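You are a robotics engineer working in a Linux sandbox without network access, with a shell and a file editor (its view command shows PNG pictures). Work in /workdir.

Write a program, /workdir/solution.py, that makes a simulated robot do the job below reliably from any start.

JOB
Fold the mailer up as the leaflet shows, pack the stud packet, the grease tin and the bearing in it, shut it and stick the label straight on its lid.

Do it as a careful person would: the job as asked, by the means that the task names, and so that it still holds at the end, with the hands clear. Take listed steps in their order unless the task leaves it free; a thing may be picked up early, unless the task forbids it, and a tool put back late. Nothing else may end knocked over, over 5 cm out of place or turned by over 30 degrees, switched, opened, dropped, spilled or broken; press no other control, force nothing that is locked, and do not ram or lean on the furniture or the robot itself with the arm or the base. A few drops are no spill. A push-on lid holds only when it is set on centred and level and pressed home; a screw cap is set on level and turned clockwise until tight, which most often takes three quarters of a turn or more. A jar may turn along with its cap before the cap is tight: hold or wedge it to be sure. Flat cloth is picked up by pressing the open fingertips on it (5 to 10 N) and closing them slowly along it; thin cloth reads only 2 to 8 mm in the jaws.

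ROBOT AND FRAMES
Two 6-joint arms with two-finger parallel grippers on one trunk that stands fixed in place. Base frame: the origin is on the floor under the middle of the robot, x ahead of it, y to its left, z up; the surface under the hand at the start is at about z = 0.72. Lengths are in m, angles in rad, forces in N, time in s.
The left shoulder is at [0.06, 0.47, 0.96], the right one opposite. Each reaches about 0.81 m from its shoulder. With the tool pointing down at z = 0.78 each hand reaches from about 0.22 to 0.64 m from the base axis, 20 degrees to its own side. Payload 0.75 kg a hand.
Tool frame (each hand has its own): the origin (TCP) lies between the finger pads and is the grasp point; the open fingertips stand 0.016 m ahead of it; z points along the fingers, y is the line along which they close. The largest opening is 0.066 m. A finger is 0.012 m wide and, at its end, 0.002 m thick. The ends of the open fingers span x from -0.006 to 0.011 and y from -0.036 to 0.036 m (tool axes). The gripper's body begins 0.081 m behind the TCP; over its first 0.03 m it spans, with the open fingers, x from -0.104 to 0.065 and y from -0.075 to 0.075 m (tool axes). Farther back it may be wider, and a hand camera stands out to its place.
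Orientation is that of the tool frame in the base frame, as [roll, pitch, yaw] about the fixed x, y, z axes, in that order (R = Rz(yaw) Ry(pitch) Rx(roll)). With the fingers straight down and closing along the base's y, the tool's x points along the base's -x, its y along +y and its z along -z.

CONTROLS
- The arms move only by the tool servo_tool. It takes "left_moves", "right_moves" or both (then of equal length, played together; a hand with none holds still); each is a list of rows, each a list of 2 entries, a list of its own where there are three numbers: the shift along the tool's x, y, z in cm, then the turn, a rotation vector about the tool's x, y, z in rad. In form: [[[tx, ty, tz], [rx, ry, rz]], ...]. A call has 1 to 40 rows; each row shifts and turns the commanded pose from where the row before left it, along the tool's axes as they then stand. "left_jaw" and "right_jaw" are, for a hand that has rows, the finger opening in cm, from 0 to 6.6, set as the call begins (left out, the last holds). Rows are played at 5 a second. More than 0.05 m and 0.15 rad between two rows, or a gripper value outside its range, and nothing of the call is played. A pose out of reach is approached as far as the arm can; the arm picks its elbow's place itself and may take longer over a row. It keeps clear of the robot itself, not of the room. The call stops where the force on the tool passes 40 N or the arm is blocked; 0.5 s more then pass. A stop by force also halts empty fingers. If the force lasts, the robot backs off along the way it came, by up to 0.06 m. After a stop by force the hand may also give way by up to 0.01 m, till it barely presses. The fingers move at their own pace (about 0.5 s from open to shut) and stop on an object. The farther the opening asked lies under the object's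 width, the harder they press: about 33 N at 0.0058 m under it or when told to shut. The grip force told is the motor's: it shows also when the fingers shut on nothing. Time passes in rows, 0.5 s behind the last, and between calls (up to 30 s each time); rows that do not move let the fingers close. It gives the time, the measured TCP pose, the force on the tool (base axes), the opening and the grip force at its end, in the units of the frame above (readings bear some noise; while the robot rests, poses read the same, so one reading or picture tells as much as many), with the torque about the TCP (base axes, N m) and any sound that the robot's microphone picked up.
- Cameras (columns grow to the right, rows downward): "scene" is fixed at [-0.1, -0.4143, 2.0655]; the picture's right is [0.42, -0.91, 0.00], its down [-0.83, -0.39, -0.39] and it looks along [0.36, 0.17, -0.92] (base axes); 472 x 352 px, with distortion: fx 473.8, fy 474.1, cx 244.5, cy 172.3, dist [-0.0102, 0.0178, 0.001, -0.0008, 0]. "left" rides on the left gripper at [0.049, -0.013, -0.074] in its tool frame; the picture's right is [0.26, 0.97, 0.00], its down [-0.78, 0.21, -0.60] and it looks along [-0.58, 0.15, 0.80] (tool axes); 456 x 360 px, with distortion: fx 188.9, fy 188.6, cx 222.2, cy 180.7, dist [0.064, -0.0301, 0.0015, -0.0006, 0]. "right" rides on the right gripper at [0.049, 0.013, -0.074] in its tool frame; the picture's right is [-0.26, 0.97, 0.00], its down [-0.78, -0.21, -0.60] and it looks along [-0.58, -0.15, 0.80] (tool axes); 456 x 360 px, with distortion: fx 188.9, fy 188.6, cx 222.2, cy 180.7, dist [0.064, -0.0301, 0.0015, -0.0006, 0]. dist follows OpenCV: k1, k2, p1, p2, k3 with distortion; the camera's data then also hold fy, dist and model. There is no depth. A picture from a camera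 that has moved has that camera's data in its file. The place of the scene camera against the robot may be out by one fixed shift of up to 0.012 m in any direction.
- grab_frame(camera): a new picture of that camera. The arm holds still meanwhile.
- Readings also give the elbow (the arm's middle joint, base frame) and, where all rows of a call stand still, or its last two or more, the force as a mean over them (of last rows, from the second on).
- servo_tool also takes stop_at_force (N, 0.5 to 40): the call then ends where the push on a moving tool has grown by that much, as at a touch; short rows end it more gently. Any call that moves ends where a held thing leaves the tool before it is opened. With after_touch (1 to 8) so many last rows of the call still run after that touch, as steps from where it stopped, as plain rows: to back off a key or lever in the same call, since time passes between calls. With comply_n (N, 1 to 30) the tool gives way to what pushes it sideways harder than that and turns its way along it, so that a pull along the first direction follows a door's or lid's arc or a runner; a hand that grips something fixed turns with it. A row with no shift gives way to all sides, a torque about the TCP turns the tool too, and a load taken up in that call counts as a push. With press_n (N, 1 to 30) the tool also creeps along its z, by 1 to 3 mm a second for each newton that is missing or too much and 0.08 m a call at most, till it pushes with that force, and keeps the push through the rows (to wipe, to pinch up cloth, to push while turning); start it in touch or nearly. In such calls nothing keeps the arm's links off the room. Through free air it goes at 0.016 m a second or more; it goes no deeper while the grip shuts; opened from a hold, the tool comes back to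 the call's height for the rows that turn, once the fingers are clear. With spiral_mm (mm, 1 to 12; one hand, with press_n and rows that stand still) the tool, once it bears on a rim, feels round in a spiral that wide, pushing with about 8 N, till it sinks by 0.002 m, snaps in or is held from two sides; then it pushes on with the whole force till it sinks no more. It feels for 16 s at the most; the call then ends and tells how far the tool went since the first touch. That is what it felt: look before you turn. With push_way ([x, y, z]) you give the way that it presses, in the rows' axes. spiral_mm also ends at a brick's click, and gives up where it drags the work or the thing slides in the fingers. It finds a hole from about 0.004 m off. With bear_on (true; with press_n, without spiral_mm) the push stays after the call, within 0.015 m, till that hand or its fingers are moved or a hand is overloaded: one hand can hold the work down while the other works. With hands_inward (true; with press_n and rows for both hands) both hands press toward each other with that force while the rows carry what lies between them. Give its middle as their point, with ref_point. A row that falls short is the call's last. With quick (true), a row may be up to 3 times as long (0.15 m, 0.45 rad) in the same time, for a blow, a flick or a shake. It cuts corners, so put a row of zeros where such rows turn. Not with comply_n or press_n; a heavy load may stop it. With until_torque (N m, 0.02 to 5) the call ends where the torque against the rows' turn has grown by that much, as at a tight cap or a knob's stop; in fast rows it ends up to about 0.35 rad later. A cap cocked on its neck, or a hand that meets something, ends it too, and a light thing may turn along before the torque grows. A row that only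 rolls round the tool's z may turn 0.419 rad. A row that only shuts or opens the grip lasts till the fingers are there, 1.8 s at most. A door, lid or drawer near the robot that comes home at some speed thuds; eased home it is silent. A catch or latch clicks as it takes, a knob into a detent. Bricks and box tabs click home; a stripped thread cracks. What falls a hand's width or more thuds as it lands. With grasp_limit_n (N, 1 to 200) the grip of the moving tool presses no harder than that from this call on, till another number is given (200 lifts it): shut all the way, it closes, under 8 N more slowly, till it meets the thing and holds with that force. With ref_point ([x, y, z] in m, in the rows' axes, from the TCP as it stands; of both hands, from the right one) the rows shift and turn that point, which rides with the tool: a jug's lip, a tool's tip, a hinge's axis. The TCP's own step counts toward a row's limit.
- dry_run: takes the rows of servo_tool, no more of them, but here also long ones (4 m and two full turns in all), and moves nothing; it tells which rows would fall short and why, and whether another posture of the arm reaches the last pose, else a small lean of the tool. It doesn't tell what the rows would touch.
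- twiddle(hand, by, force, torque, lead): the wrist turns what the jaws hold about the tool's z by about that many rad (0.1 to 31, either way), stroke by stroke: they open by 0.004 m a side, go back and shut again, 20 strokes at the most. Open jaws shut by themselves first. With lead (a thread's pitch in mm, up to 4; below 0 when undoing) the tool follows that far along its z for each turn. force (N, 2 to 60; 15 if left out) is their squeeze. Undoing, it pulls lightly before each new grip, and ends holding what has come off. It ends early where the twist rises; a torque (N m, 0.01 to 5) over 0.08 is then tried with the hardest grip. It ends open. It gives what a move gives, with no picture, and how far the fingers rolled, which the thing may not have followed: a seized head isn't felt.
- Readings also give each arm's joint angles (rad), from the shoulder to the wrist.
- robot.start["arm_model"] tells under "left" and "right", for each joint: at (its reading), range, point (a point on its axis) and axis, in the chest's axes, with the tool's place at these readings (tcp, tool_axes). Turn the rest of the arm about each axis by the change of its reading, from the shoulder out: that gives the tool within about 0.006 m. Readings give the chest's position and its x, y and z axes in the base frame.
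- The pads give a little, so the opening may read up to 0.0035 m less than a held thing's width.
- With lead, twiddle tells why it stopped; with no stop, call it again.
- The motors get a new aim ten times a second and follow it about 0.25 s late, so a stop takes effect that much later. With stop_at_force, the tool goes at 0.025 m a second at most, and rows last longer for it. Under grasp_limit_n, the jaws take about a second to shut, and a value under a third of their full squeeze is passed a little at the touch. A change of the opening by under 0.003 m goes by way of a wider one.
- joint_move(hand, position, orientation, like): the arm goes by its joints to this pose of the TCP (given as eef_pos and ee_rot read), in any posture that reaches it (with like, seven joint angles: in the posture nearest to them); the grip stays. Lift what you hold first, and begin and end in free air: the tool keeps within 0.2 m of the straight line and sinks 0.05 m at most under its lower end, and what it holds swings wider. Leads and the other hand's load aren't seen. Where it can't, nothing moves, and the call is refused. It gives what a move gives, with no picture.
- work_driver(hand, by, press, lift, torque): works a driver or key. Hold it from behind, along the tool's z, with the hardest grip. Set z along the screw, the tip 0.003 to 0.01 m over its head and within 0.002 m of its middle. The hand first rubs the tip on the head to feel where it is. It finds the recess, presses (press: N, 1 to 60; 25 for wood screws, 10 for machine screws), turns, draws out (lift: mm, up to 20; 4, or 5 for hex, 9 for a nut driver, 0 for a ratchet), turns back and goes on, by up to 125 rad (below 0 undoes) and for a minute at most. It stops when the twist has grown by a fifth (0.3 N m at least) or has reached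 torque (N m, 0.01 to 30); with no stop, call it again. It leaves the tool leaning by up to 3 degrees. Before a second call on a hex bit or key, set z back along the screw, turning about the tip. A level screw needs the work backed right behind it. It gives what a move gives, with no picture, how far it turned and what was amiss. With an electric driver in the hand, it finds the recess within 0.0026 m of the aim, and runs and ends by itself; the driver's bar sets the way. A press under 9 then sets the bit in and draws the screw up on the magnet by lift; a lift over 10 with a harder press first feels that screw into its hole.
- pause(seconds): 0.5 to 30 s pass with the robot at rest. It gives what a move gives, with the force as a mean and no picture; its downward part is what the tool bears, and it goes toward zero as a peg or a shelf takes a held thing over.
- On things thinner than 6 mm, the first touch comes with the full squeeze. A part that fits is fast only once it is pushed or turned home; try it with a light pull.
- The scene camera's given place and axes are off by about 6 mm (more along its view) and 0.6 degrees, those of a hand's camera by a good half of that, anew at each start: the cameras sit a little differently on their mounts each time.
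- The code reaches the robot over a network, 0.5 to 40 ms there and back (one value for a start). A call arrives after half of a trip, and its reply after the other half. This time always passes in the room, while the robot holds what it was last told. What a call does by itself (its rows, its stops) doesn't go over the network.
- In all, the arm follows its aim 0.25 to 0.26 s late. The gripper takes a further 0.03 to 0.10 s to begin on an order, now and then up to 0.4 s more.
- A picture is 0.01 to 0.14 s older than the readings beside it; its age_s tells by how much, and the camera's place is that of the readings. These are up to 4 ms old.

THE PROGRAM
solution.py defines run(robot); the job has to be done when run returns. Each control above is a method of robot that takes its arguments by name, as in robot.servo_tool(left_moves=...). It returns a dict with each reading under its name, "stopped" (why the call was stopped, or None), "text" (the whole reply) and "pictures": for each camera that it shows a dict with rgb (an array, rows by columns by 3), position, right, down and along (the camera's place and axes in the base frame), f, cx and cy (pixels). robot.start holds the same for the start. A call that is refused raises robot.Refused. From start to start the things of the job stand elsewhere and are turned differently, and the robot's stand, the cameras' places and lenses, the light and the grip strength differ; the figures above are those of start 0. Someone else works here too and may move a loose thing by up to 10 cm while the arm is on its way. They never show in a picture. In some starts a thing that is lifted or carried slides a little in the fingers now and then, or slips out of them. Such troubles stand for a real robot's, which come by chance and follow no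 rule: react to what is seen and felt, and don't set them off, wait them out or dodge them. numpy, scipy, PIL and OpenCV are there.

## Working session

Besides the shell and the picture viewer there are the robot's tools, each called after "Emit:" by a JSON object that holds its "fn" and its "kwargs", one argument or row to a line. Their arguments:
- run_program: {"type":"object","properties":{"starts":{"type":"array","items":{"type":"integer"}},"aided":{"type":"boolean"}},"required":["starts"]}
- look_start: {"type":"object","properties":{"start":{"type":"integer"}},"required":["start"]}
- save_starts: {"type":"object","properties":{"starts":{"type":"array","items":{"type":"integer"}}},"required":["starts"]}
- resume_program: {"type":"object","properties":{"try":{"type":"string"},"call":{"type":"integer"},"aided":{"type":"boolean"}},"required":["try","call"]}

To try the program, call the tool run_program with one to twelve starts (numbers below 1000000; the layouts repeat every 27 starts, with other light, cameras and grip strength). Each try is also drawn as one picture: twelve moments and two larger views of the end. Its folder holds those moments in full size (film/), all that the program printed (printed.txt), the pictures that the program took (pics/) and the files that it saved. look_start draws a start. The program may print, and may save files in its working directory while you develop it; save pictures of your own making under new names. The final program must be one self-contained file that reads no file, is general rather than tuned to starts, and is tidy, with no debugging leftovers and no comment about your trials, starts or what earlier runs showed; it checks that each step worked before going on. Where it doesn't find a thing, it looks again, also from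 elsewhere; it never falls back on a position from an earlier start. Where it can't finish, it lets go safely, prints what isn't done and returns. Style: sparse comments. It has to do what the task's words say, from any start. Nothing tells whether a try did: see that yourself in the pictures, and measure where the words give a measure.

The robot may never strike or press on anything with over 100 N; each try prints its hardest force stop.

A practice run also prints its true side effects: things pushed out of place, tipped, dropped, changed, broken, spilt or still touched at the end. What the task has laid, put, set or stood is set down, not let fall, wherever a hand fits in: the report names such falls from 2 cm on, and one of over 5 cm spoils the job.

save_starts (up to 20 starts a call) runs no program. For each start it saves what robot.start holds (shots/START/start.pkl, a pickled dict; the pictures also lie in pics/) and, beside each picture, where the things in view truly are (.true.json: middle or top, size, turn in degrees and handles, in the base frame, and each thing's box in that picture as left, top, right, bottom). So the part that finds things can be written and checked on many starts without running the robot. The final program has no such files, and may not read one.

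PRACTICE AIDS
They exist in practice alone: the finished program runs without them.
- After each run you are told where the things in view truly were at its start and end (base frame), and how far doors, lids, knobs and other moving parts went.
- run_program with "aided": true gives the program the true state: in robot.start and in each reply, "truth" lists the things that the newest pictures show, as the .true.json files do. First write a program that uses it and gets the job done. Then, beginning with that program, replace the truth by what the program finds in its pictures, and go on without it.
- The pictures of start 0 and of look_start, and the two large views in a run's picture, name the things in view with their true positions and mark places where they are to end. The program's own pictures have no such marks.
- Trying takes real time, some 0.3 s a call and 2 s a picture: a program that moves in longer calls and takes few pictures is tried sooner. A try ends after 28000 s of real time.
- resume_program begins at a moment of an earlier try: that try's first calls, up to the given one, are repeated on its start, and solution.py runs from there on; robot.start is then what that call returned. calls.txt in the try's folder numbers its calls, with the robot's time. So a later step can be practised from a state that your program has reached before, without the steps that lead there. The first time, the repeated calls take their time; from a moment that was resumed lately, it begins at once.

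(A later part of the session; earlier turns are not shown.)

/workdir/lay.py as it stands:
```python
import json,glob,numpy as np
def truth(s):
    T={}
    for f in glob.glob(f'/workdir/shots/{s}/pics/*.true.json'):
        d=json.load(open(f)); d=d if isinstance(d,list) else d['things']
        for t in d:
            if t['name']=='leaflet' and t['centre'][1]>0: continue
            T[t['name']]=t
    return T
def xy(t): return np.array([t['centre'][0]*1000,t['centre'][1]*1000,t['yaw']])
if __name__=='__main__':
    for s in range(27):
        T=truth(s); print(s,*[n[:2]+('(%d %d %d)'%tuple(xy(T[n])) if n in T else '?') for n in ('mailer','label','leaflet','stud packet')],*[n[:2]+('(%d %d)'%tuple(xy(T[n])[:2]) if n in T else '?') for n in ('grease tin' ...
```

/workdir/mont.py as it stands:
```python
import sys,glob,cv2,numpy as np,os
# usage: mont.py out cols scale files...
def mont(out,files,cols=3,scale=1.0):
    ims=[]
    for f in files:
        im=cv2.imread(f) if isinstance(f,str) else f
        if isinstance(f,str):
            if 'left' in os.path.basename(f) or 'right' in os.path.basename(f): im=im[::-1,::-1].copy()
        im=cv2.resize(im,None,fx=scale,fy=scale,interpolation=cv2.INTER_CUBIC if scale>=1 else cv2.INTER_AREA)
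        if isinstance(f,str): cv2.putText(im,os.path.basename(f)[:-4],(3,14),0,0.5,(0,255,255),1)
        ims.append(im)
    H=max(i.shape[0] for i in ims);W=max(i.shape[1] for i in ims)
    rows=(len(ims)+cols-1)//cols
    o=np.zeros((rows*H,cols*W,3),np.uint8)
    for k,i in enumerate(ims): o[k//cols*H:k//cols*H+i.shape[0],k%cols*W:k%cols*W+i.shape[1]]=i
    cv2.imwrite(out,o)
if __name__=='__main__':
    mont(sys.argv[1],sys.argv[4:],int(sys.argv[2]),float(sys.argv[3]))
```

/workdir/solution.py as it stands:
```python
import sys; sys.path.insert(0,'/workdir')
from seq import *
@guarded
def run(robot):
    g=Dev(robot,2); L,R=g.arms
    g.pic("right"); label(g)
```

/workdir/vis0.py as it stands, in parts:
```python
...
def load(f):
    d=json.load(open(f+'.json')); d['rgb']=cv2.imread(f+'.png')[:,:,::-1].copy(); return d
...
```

```bash
cd /workdir && cat dev0.py && cat seq.py
```

```text
import sys,pickle,re,os,glob; sys.path.insert(0,'/workdir/src')
from a_core import *
np.set_printoptions(suppress=True,precision=1,linewidth=200)
def f(v,d=0): return '('+' '.join(f'{x:z.{d}f}' for x in v)+')'
KEEP=('command','aim','aim_q','way','trim')
class Dev(Hands):
    def __init__(s,robot,st):
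        sys.stdout=open('out.txt','w',buffering=1); s.st=st
        if 'arm_model' not in robot.start: robot.start['arm_model']=pickle.load(open(f'/workdir/shots/{st}/start.pkl','rb'))['arm_model']
        super().__init__(robot); s.n=0; s.quiet=False; s.fine=0; s.T={}; s.shown={}
        cal=pickle.load(open('/workdir/calx.pkl','rb'))
        for a in s.arms: a.errors=cal[st,a.name]; a.restart()
        if robot.start['time']>0.5:
            num=lambda k:np.array([float(x) for x in os.path.basename(k).split('_')[1:]]); me=num(s.key(robot.start))
            k=min(glob.glob(f'/workdir/states/{st}_*'),key=lambda k:(round(np.abs(num(k)-me).sum(),1),-os.path.getmtime(k)))
            A,s.box,s.tb,s.T,s.n=pickle.load(open(k,'rb')); print('resumed at',s.n,f(num(k)-me,1))
            for a,d in zip(s.arms,A): a.__dict__.update(d)
        else: s.box=np.zeros(3); s.ang(robot.start); s.box=s.tb
    def key(s,r): return f"/workdir/states/{s.st}_"+'_'.join(f"{x*1e3:.1f}" for x in [*r['left_eef_pos'],*r['right_eef_pos'],r['time']/1e3])
    def call(s,control,**k):
        r=super().call(control,**k); s.n+=1; an=s.ang(r,not s.quiet)
        extra={a:b for a,b in r.items() if not a.startswith(('left_','right_','chest','text','time','truth','pictures','stopped','left joints','right joints','stops so'))}
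        if not s.quiet or extra or r['stopped']:
            print(f"#{s.n}",*[f"{a.name[0].upper()}{f(relative(s.box,a.aim)[:3])} e{f((relative(s.box,a.pose())-relative(s.box,a.aim))[:5 if s.fine else 3],s.fine)} F{f(a.force@flat(*s.box)[:3,:3])}"+(f" o{a.opening:.0f}" if .5<a.opening<65 else '') for a in s.arms if a.name+'_moves' in k],an,r['stopped'] or '',extra or '')
        pickle.dump(([{k:getattr(a,k) for k in KEEP} for a in s.arms],s.box,s.tb,s.T,s.n),open(s.key(r),'wb'))
        return r
    def ang(s,r,show=True):
        T={t['name']:t for t in r.get('truth',[])}; m=T.get('mailer'); s.T.update(T); o=[]
        if m:
            s.tb=np.array([m['centre'][0]*1000,m['centre'][1]*1000,m['yaw']]); d=relative(s.box,np.r_[s.tb[:2],0,0,0,s.tb[2]])[[0,1,5]]
            if np.abs(d).max()>1.5 or m['tilt']: o.append('M'+f(d)+('t%d'%m['tilt'] if m['tilt'] else ''))
        else: o.append('M?')
        for n,t in sorted(T.items()):
            if show and 'now' in t and abs(t['now']-s.shown.get(n,0))>1.5: s.shown[n]=t['now']; o.append(''.join(w[0] for w in n.split()[1:])+f"={t['now']:.0f}")
        return ' '.join(o)
    def pic(s,c):
        r=s.robot.grab_frame(camera=c); s.n+=1; print('  pic',s.n,c,s.ang(r)); return r['pictures'][c]
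    def sync(s): s.box=s.tb
    def go(s,L=None,R=None,pace=30,jl=None,jr=None,**k):
        return s.move({a:[placed(s.box,p) for p in ([P] if np.isscalar(P[0]) else P)] for a,P in ((s.left,L),(s.right,R)) if P is not None},pace,{a:j for a,j in ((s.left,jl),(s.right,jr)) if j is not None},**k)
    def one(s,a,P=None,pace=30,jaw=None,**k):
        return s.go(P,None,pace,jaw,None,**k) if a is s.left else s.go(None,P,pace,None,jaw,**k)
    def pinch(s,a,edge,az,spin,tilt=0,top=30,gap=4,grip=8,press=15,leave=True):
        n=np.r_[heading(az),0]; ax=np.cross(n,(0,0,1)); piv=np.r_[edge,3]+n*(gap-66)
        p0=np.r_[piv+n*33,0,0,spin]; p0=swung(p0,piv,n,tilt); p0[2]+=5*abs(np.sin(np.radians(tilt)))
        P=lambda phi,dz,F=0:shifted(swung(p0,piv+n*gap/2,ax,phi),0,0,dz+max(0,-3-66*np.sin(np.radians(phi))),0,0,0,0,0,-F)
        def tips():
            T=pose_frame(relative(s.box,a.pose())); y=T[:3,1]*np.sign(T[:3,1]@n); return np.array([T[2,3]-33*y[2],T[2,3]+33*y[2]])
        q=s.quiet; s.quiet=True
        s.one(a,[P(0,60),P(0,7)],jaw=66)
        s.one(a,[P(2,0),P(2,0,10)],3); zi=tips()[0]
        s.one(a,[P(-7,0,10)],3); zo=tips()[1]; z0=np.array([zi,zo]); l=np.degrees((zo+.3-zi)/66); print('  touch',f(z0,1),round(l,1))
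        for i in range(3):
            s.one(a,P(l,0,press),3); h=tips()-z0; print('   ',round(l,1),f(h,1)); d=h[1]-h[0]
            if 0<d<1: break
            l+=np.degrees((.4-d)/66)
        s.quiet=False; s.fine=1; s.one(a,jaw=50,grasp_limit_n=grip); s.fine=0; assert a.opening>54
        s.one(a,[P(x,-1,press) for x in np.linspace(0,top,8)],3)
        s.quiet=True; s.one(a,P(top,0,3),jaw=66,grasp_limit_n=200); s.quiet=False; s.one(a,[P(top,30),P(0,60)],15); s.quiet=q
def arc(h,az,r,angles,O,dz=0):
    n=heading(az); O=np.array(O,float); O=np.linspace(O[0],O[-1],len(angles)) if O.ndim>1 else [O]*len(angles); r=np.linspace(np.ravel(r)[0],np.ravel(r)[-1],len(angles))
    return [np.r_[np.array(h[:2])+n*q*np.cos(np.radians(a)),1.5+q*np.sin(np.radians(a))+dz,o] for a,o,q in zip(angles,O,r)]
def guarded(fn):
    def run(robot):
        import traceback
        try: fn(robot)
        except Exception as e: print('EXC',repr(e),[(f.name,f.lineno) for f in traceback.extract_tb(e.__traceback__)])
    return run
from dev0 import *
U,V,Z=np.eye(3)
def mir(P):
    return full(P)*(-1,1,1,-1,1,-1,-1,1,1)+full((0,0,0,0,0,180)) if np.isscalar(P[0]) else [mir(p) for p in P]
def low(pose,opening):
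    pose=np.array(pose,float); y=pose_frame(pose)[:3,1]; y=y*np.sign(y[2]); pose[:3]+=y*opening/2; return pose
def up(p,dz): return shifted(p,0,0,dz)
def dn(p,F,Fu=0,Fv=0): return pushing(p,Fu,Fv,-F)
def drag(g,a,at,to):
    g.quiet=True; g.one(a,[up(at,70),up(at,9)],jaw=66); g.one(a,[at,dn(at,8)],4)
    g.box=np.array(to,float); g.one(a,dn(at,8),10); g.quiet=False; g.one(a,[at,up(at,70)],15); g.sync()
def hold(g,a,at,press=12,jaw=0):
    g.quiet=True; g.one(a,[up(at,70),up(at,9)],jaw=jaw); g.quiet=False; g.one(a,[at,dn(at,press/2),dn(at,press)],4)
def farc(h,az,angles,rs,O,M):
    out=[]
    for a in angles:
        r=np.interp(a,*rs); F=np.interp(a,*M)/r; t=np.radians(a)
        out.append(pushing(arc(h,az,r,[a],O(a))[0],*(-heading(az)*F*np.sin(t)),F*np.cos(t)))
    return out
def prep(g):
    L,R=g.arms
    g.anchor(L,(300,250,200,0,0,0)); g.anchor(R,(300,-300,200,0,0,0)); g.quiet=True
    for n,to in (('bearing',(565,290)),('grease tin',(520,335))):
        p=np.array(g.T[n]['centre'][:2])*1000
        g.move({L:[(*p,60,0,0,0),(*p,5,0,0,0)]},20,{L:66}); g.move({},jaws={L:0})
        g.move({L:[(*p,50,0,0,0),(*to,50,0,0,90),(*to,6,0,0,90)]},20); g.move({},jaws={L:66}); g.move({L:[(*to,60,0,0,90)]})
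    g.move({L:(380,330,150,0,0,0)}); g.pic('scene')
    drag(g,R,(80,0,3,0,0,180),(408,78,-90))
def pinches(g):
    L,R=g.arms
    g.pinch(L,(-30,-111.5),-90,0,gap=2.5,grip=11,press=20,tilt=15,top=35); g.sync()
    g.pinch(L,(-128,168),180,90,grip=8,press=15,tilt=-25,top=32); g.sync()
def G(w,t): return swung(swung(np.array([110,176,1.5,-90,0,-90]),np.array([77,0,1.5]),-V,w),np.array([0,51.5,1.5]),U,t)
BP=[]
for t in np.arange(0,176,5):
    p=G(40-70*t/170,t); p[5]=BP[-1][5]+wrap(p[5]-BP[-1][5]) if BP else p[5]; BP.append(p)
FAR=(185,0,4,-20,0,0)
HF=(30,42,4,-40,0,90)
def front(g,w=0):
    L,R=g.arms; H=HF; O=lambda a:(15,np.interp(a,(0,60),(3,20)),0); u=-20
    g.go([(u,-118,50,*O(0)),(u,-118,10,*O(0))],jl=w); g.go((u,-117,3,*O(0)),pace=4)
    def pin(a,N,M,dz=0):
        t=np.radians(a); return low(pushing(arc((u,-51.5),-90,62,[a],O(a),dz)[0],0,N*np.cos(t)+M*np.sin(t),M*np.cos(t)-N*np.sin(t)),w)
    both=lambda P,pace=8:g.go(P,[dn(H,22,0,-p[7]*.7) for p in P],pace=pace)
    both([pin(14,10,0,-12),pin(30,10,7,-12),pin(45,6,7,-12),pin(60,3,7,-12)]); g.fine=0
    A=lambda a,M=((10,39),(380,380)):[low(p,w) for p in farc((u,-51.5),-90,a,((35,45,75,165),(60,47,45,45)),O,M)]
    both(A((75,90,105,120,135))); front_end(g)
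def front_end(g):
    O=lambda a:(15,20,0); u=-20; g.call('pause',seconds=10)
    g.go(farc((u,-51.5),-90,(125,110,90,60),((0,1),(45,45)),O,((75,135),(0,380)))+[(u,-80,110,*O(90))],dn(HF,15),pace=15)
H1=(65,8,4,-45,0,90)
def back1(g):
    L,R=g.arms; P=BP; pass
    hold(g,R,H1,15); g.sync(); g.quiet=True
    g.go(mir([(134,150,100,-50,0,90),(134,150,100,-50,0,-90),low((134,176,10,-50,0,-90),24)]),jl=24)
    g.go(mir([low((134,176,3.5,-50,0,-90),24),low((120,176,3.5,-50,0,-90),24),P[0]]),pace=5); g.quiet=False
    g.go(jl=0,grasp_limit_n=12); g.pic('scene')
    g.go(mir(P[1:20])); g.go(mir(P[18:7:-1]))
def back2(g):
    L,R=g.arms; P=BP
    g.go(R=[(70,8,15,-45,0,90),(150,8,60,-45,0,90)],pace=15); hold(g,R,FAR,22,66); g.sync(); g.pic('scene')
    g.go(mir(P[9:25])); g.go(mir(P[25:30])); g.call('pause',seconds=10)
    g.go(mir(P[28:14:-1])); g.go(jl=40,grasp_limit_n=200); g.go(mir(shifted(P[15],50))); g.pic('scene'); g.call('pause',seconds=.5)
def tow(g,a,to,u=-30,ang=83):
    p=arc((u,-51.5),-90,44,[ang],(0,0,0))[0]; p[3]=-15*a.side; p[5]=0 if a is g.left else 180
    g.quiet=True; g.one(a,[up(p,60),p],15,jaw=30); g.one(a,jaw=0,grasp_limit_n=200); g.box=np.array(to,float); g.one(a,up(p,1),12); g.one(a,jaw=30); g.quiet=False; g.one(a,up(p,70)); g.sync()
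HB=(-45,0,4,40,0,0)
def sides(g,s): return (g.right,g.left,lambda p:p) if s>0 else (g.left,g.right,mir)
def ear(g,s,e,wall,top=160):
    a,b,M=sides(g,s); t=np.radians(wall); w=np.array([0,e*np.cos(t),np.sin(t)]); inw=np.array([0,-e*np.sin(t),np.cos(t)])
    def P(x,r=36,off=6,F=0):
        c,sn=np.cos(np.radians(x)),np.sin(np.radians(x)); d=U*c+inw*sn; n=inw*c-U*sn
        p=np.array([85,e*51.5,1.5])+w*22+d*r-n*off; yaw=-e*np.interp(x,(60,160),(0,18))
        return np.r_[p,-58*heading(yaw),90+yaw,n*F]
    g.quiet=True; g.one(a,M([up(P(0,70,18),10),P(0,36,16)]),20,jaw=0); g.quiet=False
    g.one(a,M([P(0)]+[P(x,F=3) for x in np.linspace(15,90,6)]),8)
    g.one(a,M([P(x,F=3) for x in np.linspace(105,top,5)]),8); g.call('pause',seconds=2)
    g.one(a,M([P(top-20,F=2),P(top-45,F=1),P(90,off=10),P(70,off=20),up(P(70,off=60),10)]),15)
def side(g,s):
    a,b,M=sides(g,s); v=-22
    g.pinch(a,(215*s,v),90-90*s,M(full((0,0,0,0,0,270)))[5],gap=3.5,grip=9,press=15,top=35,tilt=0)
def side2(g,s):
    a,b,M=sides(g,s); v=-15
    def far(u,z,lean,Fu=0,Fz=0,w=66):
        p=np.array([u,v,z,-lean,np.interp(u,(120,200),(13,0)),270,Fu,0,Fz],float); y=pose_frame(p)[:3,1]; p[:3]+=y*np.sign(y[0])*w/2; return p
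    def A(x,r,dz,F,N=5):
        c,sn=heading(x); return far(88.2+r*c,1.5+r*sn+dz,np.interp(x,(6,30),(0,8)),-F*sn-N*c,F*c-N*sn)
    g.quiet=True; g.one(a,M([far(224,40,0),far(224,10,0)]),jaw=66); g.one(a,M(far(222,3,0)),4); g.quiet=False
    g.one(a,M([A(6,128,-11,0),A(12,128,-11,2),A(20,126,-11,2),A(35,124,-11,2),A(50,124,-11,2,3),A(65,124,-11,2,1),A(80,123,-11,2,0),far(84,112,8,-3,0),far(66,108,8,-3,-1)]),8)
    for p in ([far(84,80,8,-3,-1),far(77,76,8,-9,-8),far(72,68,4,-5,-14)],far(70,58,0,3,-12),far(70,45,0,8,-5),far(72,28,0,7,-2)): g.one(a,M(p),5)
    g.one(a,M((88,v,28,0,13,270)),8,jaw=32); g.one(a,M((82,v,28,0,13,270)),8,jaw=0)
    g.one(a,M((82,v,28,-10,13,270))); g.one(a,M((85,v,28,5,13,270,0,0,-5)))
def onears(g):
    O=(55,0,0); g.go([(-150,0,100,55,0,90),(-150,0,100,*O),(-70,3,75,*O)],jl=66); g.go([(-70,3,60,*O),(-70,3,60,*O,0,0,-14)],pace=5)
    for w,z in ((52,56),(38,52),(26,48)): g.go((-70,0,z,*O,0,0,-18),jl=w)
FW=(-30,-53,38,35,0,0)
def gripfront(g,s):
    a,b,M=sides(g,s); g.quiet=True
    g.one(b,M([shifted(FW,-50,0,70),FW]),15,jaw=30); g.one(b,jaw=0); g.quiet=False; g.one(b,M(dn(FW,12)))
def offfront(g,s):
    a,b,M=sides(g,s); g.quiet=True; g.one(b,M(FW)); g.one(b,jaw=22); g.quiet=False; g.one(b,M([shifted(FW,-35,0,40),shifted(FW,-130,0,70)]))
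def tuck(g,bw=86.5):
    c,sn=heading(bw); h=np.array([0,51.5+161.2*c,1.5+161.2*sn]); p=full((40,h[1]+36*c,h[2]+36,-85,0,0)); P=[p]
    for t in range(10,141,10):
        q=swung(p,h,U,t); q[5]=P[-1][5]+wrap(q[5]-P[-1][5]); P.append(q)
    g.go(R=[shifted(p,100),p],pace=15,jr=40); g.go(jr=0)
    g.go(R=P[1:]); g.go(R=P[13:7:-1]); g.go(jr=24); g.go(R=shifted(P[8],100),pace=15)
    def T(x,F): c,sn=heading(x); return np.r_[45,h[1]-38*sn+33+2*c,h[2]+38*c+8*sn,-30,0,180,0,-F*c,-F*sn]
    g.go(R=[(140,50,220,-30,0,90),(45,50,220,-30,0,180),T(75,0)],jr=66); g.go(R=[T(x,7) for x in (90,105,120,135)],pace=8)
    g.go(R=(45,h[1]-4,h[2]-28,-30,0,180),jr=0); g.go(jr=66); g.go(R=[(45,50,220,-30,0,180),(170,50,220,-30,0,180),(170,110,170,-30,0,90)])
def both(g,P,pace=30,jaw=None,**k): g.go(mir(P) if P is not None else None,P,pace,jaw,jaw,**k)
def wings1(g,bw=86.5):
    v=51.5+118*np.cos(np.radians(bw)); W=lambda w,d=33,z=102:full((*(np.array([77,v])+d*heading(-w)),z,*(-np.interp(w,(50,80),(26,38))*heading(-w)),180-w))
    both(g,[W(0,75,150),W(0)],15,jaw=40); both(g,None,jaw=0)
    both(g,[W(w) for w in range(10,51,10)]); both(g,[W(w) for w in range(60,91,10)]); g.call('pause',seconds=3)
    both(g,[W(w) for w in (80,70,60,50)]); both(g,None,jaw=24); both(g,[W(50,75,140),W(0,90,140)],15)
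def wings2(g,bw=86.5):
    v=51.5+118*np.cos(np.radians(bw))
    def P(x,F=0,du=0):
        r=np.interp(x,(45,90),(30,36)); c,sn=heading(x); return np.r_[77+r*c+2+du,v+33-r*sn,116,-62,0,180,-F,0,0]
    both(g,[P(50,du=45),P(50,du=10)],20,jaw=66)
    both(g,[P(50),P(60,F=5),P(75,F=5),P(90,F=5)],6); both(g,[P(x,F=6) for x in (105,120,135)],6)
    both(g,(50,v-3,116,-62,0,180),jaw=0); both(g,P(110),jaw=66); both(g,P(90,du=70),15)
def shut(g,bw=86.5):
    h=np.array([0,51.5+61*np.cos(np.radians(bw)),62.4])
    def S(l,s=82,off=4,F=0,N=0): c,sn=heading(l); return np.r_[h+(5,-s*sn+off*c,s*c+off*sn),-45,-15,90,0,-F*c+N*sn,-F*sn-N*c]
    g.go(R=[(150,30,200,-45,-15,90),S(-3,125,-22),S(-3,105,-22)],jr=0); g.go(R=[S(-3,97,-22,0,5),S(0,97,-22,0,10)],pace=5)
    g.go(R=[S(l,97,-22,1.5,10) for l in (10,20,30)],pace=8); g.go(R=[S(l,97,-22,2,8) for l in (40,48)],pace=8)
    g.go(R=[S(35,99,-22,0,3),S(20,104,-22),S(20,125,-15),S(10,120,10),S(12)],pace=15); g.pic('scene')
    for ls in ((20,30,40),(50,58),(64,),(70,),(80,),(90,)): g.go(R=[S(l,F=np.interp(l,(20,35),(0,4)),N=np.interp(l,(20,35,70),(0,4,0))) for l in ls],pace=8)
    g.go(R=S(90,F=12)); g.go(R=[S(90),S(90,off=15)],pace=4); g.go(R=S(90,off=90))
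LH=np.array([0,55.2,62.4])
def lidp(l,p):
    """p relative to the lid hinge with the lid upright; lid tilted forward by l"""
    p=shifted(p,*LH); q=p
    for x in np.linspace(0,l,4)[1:]:
        n=swung(p,LH,U,x); n[5]=q[5]+wrap(n[5]-q[5]); q=n
    q[6:]=turn(U*np.radians(l))@p[6:]; return q
def A(g,n): return g.T['mailer '+n]['now']
def lam(g): return A(g,'lid')+A(g,'back wall')-90
def tuckb(g,back=-58,dwell=1):
    h=LH+(0,0,100.3); p=full((40,h[1],h[2]+36,-85,0,0)); last=[0]
    def P(t,l,du=0):
        q=frame_pose(swing(LH,U,l)@swing(h,U,t)@pose_frame(p),last[0]); last[0]=q[5]; return shifted(q,du)
    g.go(R=[P(0,-3.5,100),P(0,-3.5)],pace=15,jr=40); g.go(jr=0)
    g.go(R=[P(125*k,-3.5+(back+3.5)*k) for k in np.linspace(0,1,11)[1:]],pace=15); g.call('pause',seconds=3)
    g.go(R=[P(125-55*k,back*(1-.5*k)) for k in np.linspace(0,1,6)[1:]],pace=15); g.go(jr=24); g.go(R=P(70,back/2,100),pace=15)
    l=back/2
    def T(x,F): c,sn=heading(x); return lidp(l,np.r_[30,-38*sn+33+2*c,100.3+38*c+8*sn,-58,0,180,0,-F*c,-F*sn])
    g.go(R=[(140,100,220,-58,0,90),lidp(l,(45,-5,145,-58,0,180)),T(70,0)],jr=66); g.go(R=[T(x,7) for x in (90,105,120,135)],pace=8)
    g.go(R=lidp(l,(30,-4,72,-58,0,180)),jr=0); g.call('pause',seconds=dwell); g.go(jr=66); g.go(R=[lidp(l,(45,-10,145,-58,0,180)),(170,100,200,-58,0,180),(170,110,170,-58,0,90)])
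def wingb(g,s,top=150,l=None):
    a,b,M=sides(g,s); l=lam(g) if l is None else l
    def P(x,r=36,off=6,F=0):
        c,sn=heading(x); d=np.array([c,-sn,0]); n=np.array([-sn,-c,0]); yaw=-np.interp(x,(60,160),(0,18))
        return np.r_[(77,57+F/4.5*np.interp(x,(0,30,60,90,120,150),(-10,-18,-16,-10,-1,6)),100)+d*r-n*off,-62*heading(yaw),90+yaw,n*F]
    g.quiet=True; g.one(a,M([up(P(0,80,38),10),P(0,34,34)]),20,jaw=0); g.quiet=False
    for xs in ((0,15,30,45,60),(75,90,105,120,135,top)): g.one(a,M([P(x,F=4.5*(x>0)) for x in xs]),8)
    g.call('pause',seconds=3)
    g.one(a,M([P(top-20,F=3),P(top-45,F=1),P(90,off=10),P(70,off=20),up(P(70,off=60),10)]),15)
def shutb(g):
    def S(l,s=80,off=5,F=0): q=lidp(l,(0,off,s,0,0,0,0,-F,0)); q[3:6]=50,np.interp(l,(-30,60),(-25,0)),90; return q
    l=lam(g); g.go([shifted(S(l,off=30),-130),S(l,off=20)],pace=20,jl=0)
    for ls in ((l,-10,0),(10,20),(30,40),(50,)): g.go([S(x,F=4*(x>l)) for x in ls],pace=8)
    g.quiet=True; g.go(R=mir(FW)); g.go(jr=24); g.quiet=False; g.go(R=mir([shifted(FW,-25,0,35),shifted(FW,-130,-20,60)])); g.pic('right')
    for ls in ((58,),(64,),(70,),(80,),(90,)): g.go([S(x,F=4) for x in ls],pace=8)
    g.go(S(90,F=12)); g.go([S(90),S(90,off=15)],pace=4); g.go(shifted(S(90,off=90),-100))

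def spanning(a,b,beta,near,force=(0,0,0)):
    y=(a-b)/np.linalg.norm(a-b); m=np.cross(U,y); c,sn=heading(beta); z=-(c*m+sn*U)
    p=frame_pose(frame((a+b)/2+5*sn*m,np.c_[np.cross(-y,z),-y,z]),near); p[6:]=force; return p
def roof(l,tf,N=0,F=0,out=0,r=33,s=45.5,du=0,vh=53):
    h=np.array([8+du,vh,62.4]); c,sn=heading(l); es=np.array([0,-sn,c]); en=np.array([0,-c,-sn]); ct,st=heading(tf)
    a=h+s*es-1.5*en; b=h+(100.3+r*ct+1.5*st)*es+(r*st-1.5*ct)*en
    return shifted(spanning(a,b,np.interp(l,(0,40),(62,50)),180,F*en-N*es),*(out*(es-en))),np.linalg.norm(a-b)
def shutc(g,s=-1):
    a,b,M=sides(g,s); go=lambda R=None,jr=None,pace=30:g.one(a,M(R),pace,jr)
    P=lambda *a,**k:roof(*a,**k)[0]
    go(R=[P(-5,62,out=18,du=130,s=59),P(-5,62,out=18,s=59)],jr=66); go(R=[P(-4,62,vh=56,s=59),P(-2,75,5,0,s=52),P(0,90,7,0)],pace=4)
    go(R=P(5,115,9,1.5),jr=roof(0,115)[1],pace=4); g.pic(b.name)
    for ls in ((15,25),(35,45),(55,),(62,),(68,)): go(R=[P(l,115,np.interp(l,(10,60),(10,3)),np.interp(l,(10,60),(2,5))) for l in ls],pace=6)
    def E(l,F):
        c,sn=heading(l); a=np.array([8,53-45.5*sn+1.5*c,62.4+45.5*c+1.5*sn]); return spanning(a,a+66*np.r_[0,-heading(-10)],50,180,(0,0,-F))
    go(R=E(70,10),jr=66,pace=3); g.pic(b.name)
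    for l,F in ((80,12),(90,15),(90,25)): go(R=E(l,F),pace=3)
    go(R=[E(90,0),up(E(90,0),20)],pace=3); go(R=shifted(E(90,0),130,0,80))

def wingc(g,s):
    a,b,M=sides(g,s); P=lambda u,v,Fu=0,Fv=0:np.r_[u,v+33,110,-62,0,180,Fu,Fv,0]
    g.quiet=True; g.one(a,M([up(P(175,60),20),P(160,92),P(108,92)]),20,jaw=66); g.quiet=False
    for ps in ([P(108,62),P(107,42,-1,-4),P(103,27,-3,-4)],[P(94,20,-5,-3),P(79,20,-6,0)],[P(60,28,-5,2),P(46,33,-3,2)]): g.one(a,M(ps),8)
    g.one(a,M((42,54,110,-62,0,180)),jaw=0)
def offwing(g,s):
    a,b,M=sides(g,s); g.one(a,M((50,36,110,-62,0,180)),8,jaw=66); g.one(a,M((180,36,120,-62,0,180)),15)
def tuckc(g,top=125):
    h=np.array([0,61.3,162.4]); p=full((40,h[1]+2,h[2]+36,-85,0,0)); P=[p]
    for t in np.linspace(0,top,13)[1:]:
        q=swung(p,h,U,t); q[5]=P[-1][5]+wrap(q[5]-P[-1][5]); P.append(q)
    g.go(R=[shifted(p,100),p],pace=15,jr=40); g.go(jr=0)
    g.go(R=P[1:]); g.go(R=P[11:6:-1]); g.go(jr=24); g.go(R=[shifted(P[7],130),(175,93,150,-62,0,180)],pace=15)
WP=lambda u,v,Fu=0,Fv=0:np.r_[u,v+33,110,-62,0,180,Fu,Fv,0]
def wings(g):
    P=WP; come=[up(P(175,60),20),P(160,92),P(108,92)]; sweep=[P(108,62),P(107,42,-1,-4),P(103,27,-3,-4),P(94,20,-5,-3),P(79,20,-6,0),P(60,28,-5,2),P(46,33,-3,2)]
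    g.go(R=come,pace=20,jr=66); g.go(R=sweep,pace=8); g.go(R=P(40,18),jr=16); offfront(g,1); g.go(mir(come),pace=20,jl=66)
    g.go(R=P(42,23),jr=0); g.go(mir(sweep),pace=8); g.go(mir(P(42,23)),P(42,18),jl=0,jr=20)
    both(g,P(50,3),8,jaw=66); both(g,up(P(180,3),10),15)
def pack(g):
    L,R=g.arms; O=(0,8,-90)
    for n,w,at,to in (('grease tin',45,(22,-2),None),('bearing',42,(10,-23),(22,-19)),('stud packet',36,(-29,-2),None)):
        t=g.T[n]; p=np.array(t['centre'][:2])*1000; sp=wrap(t['yaw'],180) if w==36 else 45
        g.quiet=True; g.move({L:[(*p,90,0,0,sp),(*p,6,0,0,sp)]},20,{L:66}); g.quiet=False; g.move({},jaws={L:0}); g.move({L:[(*p,100,0,0,sp),(360,260,130,0,0,sp),(360,260,130,0,0,-180)]})
        v=-11 if w==36 else -20; way=[(-150,-60,120,0,20,-90),(at[0],-60,110,0,28,-90),(at[0],v-3,90,0,30,-90),(at[0],v,52,0,28,-90),(at[0],min(at[1],v+4),32,0,18,-90)]
        g.go(way+[(*at,10,*O)]+([(*to,10,*O)] if to else []),pace=15)
        g.go(jl=w+6); at=to or at
        if w==45: g.go([(*at,28,*O),(22,-34,28,*O)],pace=10); g.go([(22,-34,10,*O),(22,7,10,0,14,-90),(22,-10,12,*O)],pace=8,jl=24)
        g.go([(at[0],min(at[1],-5),24,*O)]+way[::-1],pace=15); g.move({L:[(360,260,130,0,0,-180),(360,260,130,0,0,0)]}); g.pic('scene')
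        print(n,[f(relative(g.tb,np.r_[np.array(g.T[k]['centre'])*1000-(0,0,720),0,0,g.T[k]['yaw']])[[0,1,2,5]]) for k in ('grease tin','bearing','stud packet')]); g.sync()
def lab(g): t=g.T['label']; print('   label',f(relative(g.box,np.r_[np.array(t['centre'])*1000-(0,0,720),0,0,t['yaw']])[[0,1,2,5]]),t['tilt'],t['foot_top_z'],t['size'])
def label(g):
    L,R=g.arms; g.sync(); drag(g,L,(0,0,63,0,0,90),(380,0,-90)); g.go([(-150,0,150,20,0,0),(-150,0,90,70,0,0)]); g.pic('left'); B=g.tb; t=g.T['label']; g.box=np.r_[np.array(t['centre'][:2])*1000,t['yaw']]; P=full((0,-29,71,0,0,90)); g.quiet=False
    def go(**k):
        try: g.go(**k)
        except Failed as e:
            if 'left the tool' not in str(e): raise
            g.go(**k)
        lab(g)
    g.go(R=[up(P,30),P,up(P,1)],pace=8,jr=58); go(jr=44,grasp_limit_n=2)
    go(R=up(P,4),pace=1); g.pic('right'); go(R=up(P,9),pace=1,jr=44,grasp_limit_n=8);  go(R=up(P,16),pace=2); g.pic('right'); go(R=shifted(P,0,5,50),pace=4); g.pic('right')
    g.move({R:(390,-200,150,0,0,0)}); g.box=B; Q=full((20,-29,64,0,0,90)); go(R=up(Q,40)); g.pic('left')
    go(R=up(Q,8),pace=5); go(R=up(Q,2),pace=3); g.pic('left'); go(jr=60,grasp_limit_n=200); go(R=up(Q,30)); g.pic('right')
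```

```bash
cd /workdir; cat mk.sh last.sh fake.py; python3 lay.py; ls runs/055_start2 runs/054_start2/pics runs/055_start2/pics | head -80
```

```text
#!/bin/bash
# mk.sh call 'code'
printf "import sys; sys.path.insert(0,'/workdir')\nfrom seq import *\n@guarded\ndef run(robot):\n    g=Dev(robot,2); L,R=g.arms\n    $2\n" > /workdir/solution.py
python3 /workdir/fake.py 2 $1
#!/bin/bash
# last.sh [cols] [scale]: show out.txt of newest run, montage of its pictures
d=$(ls -d /workdir/runs/* | tail -1); echo $d; cat $d/out.txt | cut -c1-${W:-220}; tail -5 $d/printed.txt | cut -c1-300
python3 /workdir/mont.py /workdir/v/a.png ${1:-3} ${2:-1} $(ls $d/pics/*.png | grep -v '/000_' | tail -${N:-12}) 2>/dev/null
"""dry run of solution.py on an ideal robot: checks reach and row limits. usage: fake.py start [statefile-run call]"""
import sys,pickle,os,glob,numpy as np; sys.path.insert(0,'/workdir'); sys.path.insert(0,'/workdir/src')
import dev0; from dev0 import *
st=int(sys.argv[1]); N=int(sys.argv[2]) if len(sys.argv)>2 else 0; out=sys.stdout
class R: start=pickle.load(open(f'/workdir/shots/{st}/start.pkl','rb'))
import json; R.start['truth']=sum([ (lambda d:d if isinstance(d,list) else d['things'])(json.load(open(x))) for x in glob.glob(f'/workdir/shots/{st}/pics/*.true.json')],[])
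os.chdir('/tmp'); init=Dev.__init__
def ini(s,robot,st):
    init(s,robot,st); sys.stdout=out
    for x in sorted(glob.glob(f'/workdir/states/{st}_*'),key=os.path.getmtime)[::-1] if N else []:
        A,box,tb,T,n=pickle.load(open(x,'rb'))
        if n==N:
            s.box,s.tb,s.T,s.n=box,tb,T,n
            for a,d in zip(s.arms,A): a.__dict__.update(d); a.q=a.aim_q
            break
def call(s,control,**k):
    s.n+=1
    for a in s.arms:
        for t,r in k.get(a.name+'_moves',[]):
            if np.linalg.norm(t)>5 or np.linalg.norm(r)>.15: print('row too long',s.n,t,r)
        if a.name+'_moves' in k:
            a.q=a.aim_q
            if os.environ.get('Q'): print(s.n,a.name,f(a.aim),f(np.degrees(a.q)))
    s.reply={'stopped':None,'text':''}; return s.reply
row=Arm.step_to
def row_to(a,p,q):
    if np.abs(q-a.aim_q).max()>.35: print('joint jump',a.name,f(a.aim),f(np.degrees(q)),f(np.degrees(q-a.aim_q)))
    return row(a,p,q)
Arm.step_to=row_to
def pic(s,c): s.n+=1
Dev.__init__,Dev.call,Dev.pic,Dev.sync=ini,call,pic,lambda s:None
import runpy; runpy.run_path('/workdir/solution.py')['run'](R); print('dry ok')
0 ma(301 -114 -81) la(340 -428 -114) le? st(330 173 -118) gr(597 24) be(418 61) 
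1 ma(423 -119 144) la(251 -434 -124) le(553 -529 -87) st(329 122 27) gr(534 143) be(527 51) 
2 ma(304 -15 -96) la(411 -496 -84) le? st(252 296 -146) gr(475 259) be(420 137) 
3 ma(330 -152 -88) la(250 -481 -111) le(575 -486 -101) st(259 191 -110) gr(545 89) be(472 43) 
4 ma(336 -71 -78) la(331 -430 -107) le? st(468 229 14) gr(414 144) be(295 293) 
5 ma(392 -89 -123) la(344 -453 -81) le? st(583 -2 4) gr(401 130) be(351 267) 
6 ma(312 -102 -86) la(251 -509 -72) le? st(523 162 -160) gr(499 242) be(362 250) 
7 ma(261 -42 -78) la(351 -337 -102) le? st(451 242 135) gr(336 195) be(570 168) 
8 ma(261 -126 -96) la(352 -443 -72) le? st(537 92 -168) gr(477 227) be(232 260) 
9 ma(283 -180 -84) la(357 -501 -96) le(569 -597 -88) st(425 23 -99) gr(339 132) be(504 61) 
10 ma(312 -95 -87) la(326 -479 -84) le? st(451 245 -46) gr(330 248) be(421 145) 
11 ma(298 -155 -79) la(310 -472 -117) le(564 -476 -80) st(469 91 -17) gr(242 89) be(426 190) 
12 ma(308 -155 -78) la(362 -467 -79) le(613 -481 -86) st(469 206 -116) gr(351 119) be(431 95) 
13 ma(292 -54 -95) la(421 -383 -94) le? st(295 303 55) gr(346 212) be(482 184) 
14 ma(318 -216 -79) la(236 -539 -98) le(535 -544 -89) st(334 94 142) gr(509 230) be(427 39) 
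15 ma(261 -162 -85) la(295 -486 -88) le(566 -496 -92) st(302 108 -105) gr(415 85) be(312 191) 
16 ma(296 -129 -111) la(362 -501 -84) le? st(407 161 57) gr(496 121) be(561 8) 
17 ma(369 -200 -89) la(313 -519 -108) le? st(451 27 17) gr(234 60) be(361 221) 
18 ma(274 -110 -110) la(233 -448 -99) le? st(510 53 8) gr(420 308) be(242 115) 
19 ma(261 -99 -85) la(381 -372 -126) le? st(309 208 60) gr(416 288) be(429 97) 
20 ma(312 -93 -106) la(380 -383 -105) le? st(539 233 145) gr(222 139) be(398 243) 
21 ma(258 -75 -103) la(228 -466 -53) le? st(277 275 90) gr(480 131) be(392 319) 
22 ma(319 -90 -89) la(275 -468 -79) le? st(438 133 145) gr(585 159) be(259 166) 
23 ma(274 -126 -106) la(339 -402 -120) le? st(275 254 13) gr(466 143) be(380 150) 
24 ma(319 -187 -89) la(221 -482 -93) le(520 -549 -88) st(252 126 -154) gr(348 83) be(570 77) 
25 ma(341 -88 -121) la(389 -446 -71) le? st(311 148 -71) gr(562 12) be(427 239) 
26 ma(263 -113 -96) la(287 -480 -115) le(573 -496 -102) st(523 64 -93) gr(322 217) be(452 58) 
runs/054_start2/pics:
313_right.json
313_right.png
316_right.json
316_right.png

runs/055_start2:
calls.txt
film
film.png
out.txt
pics
printed.txt
solution.py

runs/055_start2/pics:
314_right.json
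314_right.png
320_left.json
320_left.png
324_right.json
324_right.png
327_right.json
327_right.png
330_right.json
330_right.png
333_left.json
333_left.png
336_left.json
336_left.png
339_right.json
339_right.png
```

View /workdir/start0/pics/000_scene.png

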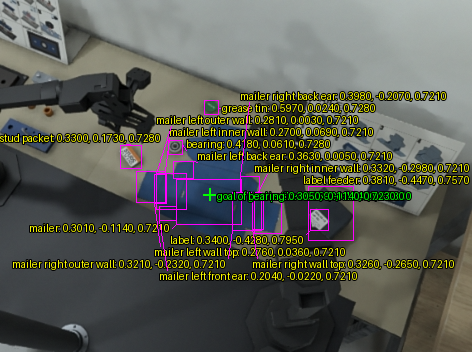

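```bash
cd /workdir && cat runs/054_start2/out.txt; cat runs/055_start2/out.txt; python3 mont.py v/a.png 3 1 runs/054_start2/pics/*.png runs/055_start2/pics/{314_right,324_right,327_right,330_right}.png; python3 - <<'E'
import json,glob
for x in glob.glob('/workdir/shots/2/pics/*.true.json'):
    d=json.load(open(x)); d=d if isinstance(d,list) else d['things']
    for t in d:
        if 'label' in t['name']: print(x[-25:],t)
E
```

```text
resumed at 253 (0.2 0.1 -0.1 0.0 -0.1 -0.1 0.0)
  pic 254 right M(0 2 0) bw=91 fw=85 lfe=89 liw=94 llw=89 low=90 lwt=86 l=91 tf=88
#255 R(0 -27 71) e(1 3 -1) F(0 2 2) o60 M(-569 44 -9)  
#256 R(0 -27 71) e(-3 2 -3) F(-3 0 2) o50 M(-569 44 -9)  
   label (0 0 75 0) 0 [0.793, 0.796] [0.05, 0.075, 0.0]
  pic 257 right M(-569 44 -9)
#258 R(0 -27 79) e(0 3 -2) F(0 1 0) o44 M(-569 44 -9) stopped in row 4 (right hand): the held thing left the tool; the commanded pose is now the measured one 
EXC Failed('stopped in row 4 (right hand): the held thing left the tool; the commanded pose is now the measured one') [('run', 66), ('run', 6), ('label', 222), ('go', 40), ('move', 250)]
resumed at 253 (0.2 0.1 -0.1 0.0 -0.1 -0.1 0.0)
  pic 254 right M(0 2 0) bw=91 fw=85 lfe=89 liw=94 llw=89 low=90 lwt=86 l=91 rfe=89 riw=92 rwt=87 tf=88
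#258 L(0 0 133) e(2 -1 -3) F(1 1 -3) M(-5 8 0) row=90  
#259 L(-150 0 90) e(2 0 -2) F(0 -2 1)   
  pic 260 left 
#261 R(0 -29 72) e(2 2 0) F(0 1 -2) o58 M(-501 29 -6)  
#262 R(0 -29 72) e(2 3 0) F(1 2 -2) o42 M(-501 29 -6)  
   label (0 1 73 0) 0 [0.789, 0.796] [0.05, 0.075, 0.0]
#263 R(0 -29 75) e(2 3 -1) F(0 0 -3) o44 M(-501 29 -6)  
   label (0 0 75 0) 0 [0.795, 0.796] [0.05, 0.075, 0.0]
  pic 264 right M(-501 29 -6)
#265 R(0 -29 80) e(2 3 -1) F(1 0 -3) o44 M(-501 29 -6)  
   label (0 0 75 0) 0 [0.795, 0.796] [0.05, 0.075, 0.0]
#266 R(0 -29 87) e(2 2 -1) F(0 -1 -2) o44 M(-501 29 -6)  
   label (0 0 75 0) 0 [0.795, 0.796] [0.05, 0.075, 0.0]
  pic 267 right M(-501 29 -6)
#268 R(0 -24 121) e(1 3 -1) F(0 -1 -3) o44 M(-501 29 -6)  
   label (0 0 75 0) 0 [0.795, 0.796] [0.05, 0.075, 0.0]
  pic 269 right M(-501 29 -6)
#270 R(-297 10 150) e(0 0 -2) F(2 -3 0) o44 M(-501 29 -6)  
#271 R(20 -29 104) e(1 -1 -1) F(6 -3 1) o44   
   label (501 23 75 6) 0 [0.795, 0.796] [0.05, 0.075, 0.0]
  pic 272 left 
#273 R(20 -29 72) e(-1 1 0) F(0 1 2) o44   
   label (501 23 75 6) 0 [0.795, 0.796] [0.05, 0.075, 0.0]
#274 R(20 -29 66) e(-1 1 1) F(0 1 2) o44   
   label (501 23 75 6) 0 [0.795, 0.796] [0.05, 0.075, 0.0]
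  pic 275 left 
#276 R(20 -29 66) e(1 -1 -3) F(4 -3 1) o60   
   label (501 23 75 6) 0 [0.795, 0.796] [0.05, 0.075, 0.0]
#277 R(20 -29 94) e(0 -1 -3) F(0 -1 -2) o60   
   label (501 23 75 6) 0 [0.795, 0.796] [0.05, 0.075, 0.0]
  pic 278 right 
/pics/000_scene.true.json {'name': 'label', 'centre': [0.411, -0.496, 0.795], 'size': [0.05, 0.075, 0.0], 'yaw': -84.0, 'tilt': 0, 'foot_top_z': [0.795, 0.796], 'box': [354, 188, 371, 209]}
/pics/000_right.true.json {'name': 'label', 'centre': [0.411, -0.496, 0.795], 'size': [0.05, 0.075, 0.0], 'yaw': -84.0, 'tilt': 0, 'foot_top_z': [0.795, 0.796], 'box': [17, 141, 77, 188]}
2/pics/000_left.true.json {'name': 'label', 'centre': [0.411, -0.496, 0.795], 'size': [0.05, 0.075, 0.0], 'yaw': -84.0, 'tilt': 0, 'foot_top_z': [0.795, 0.796]}
```

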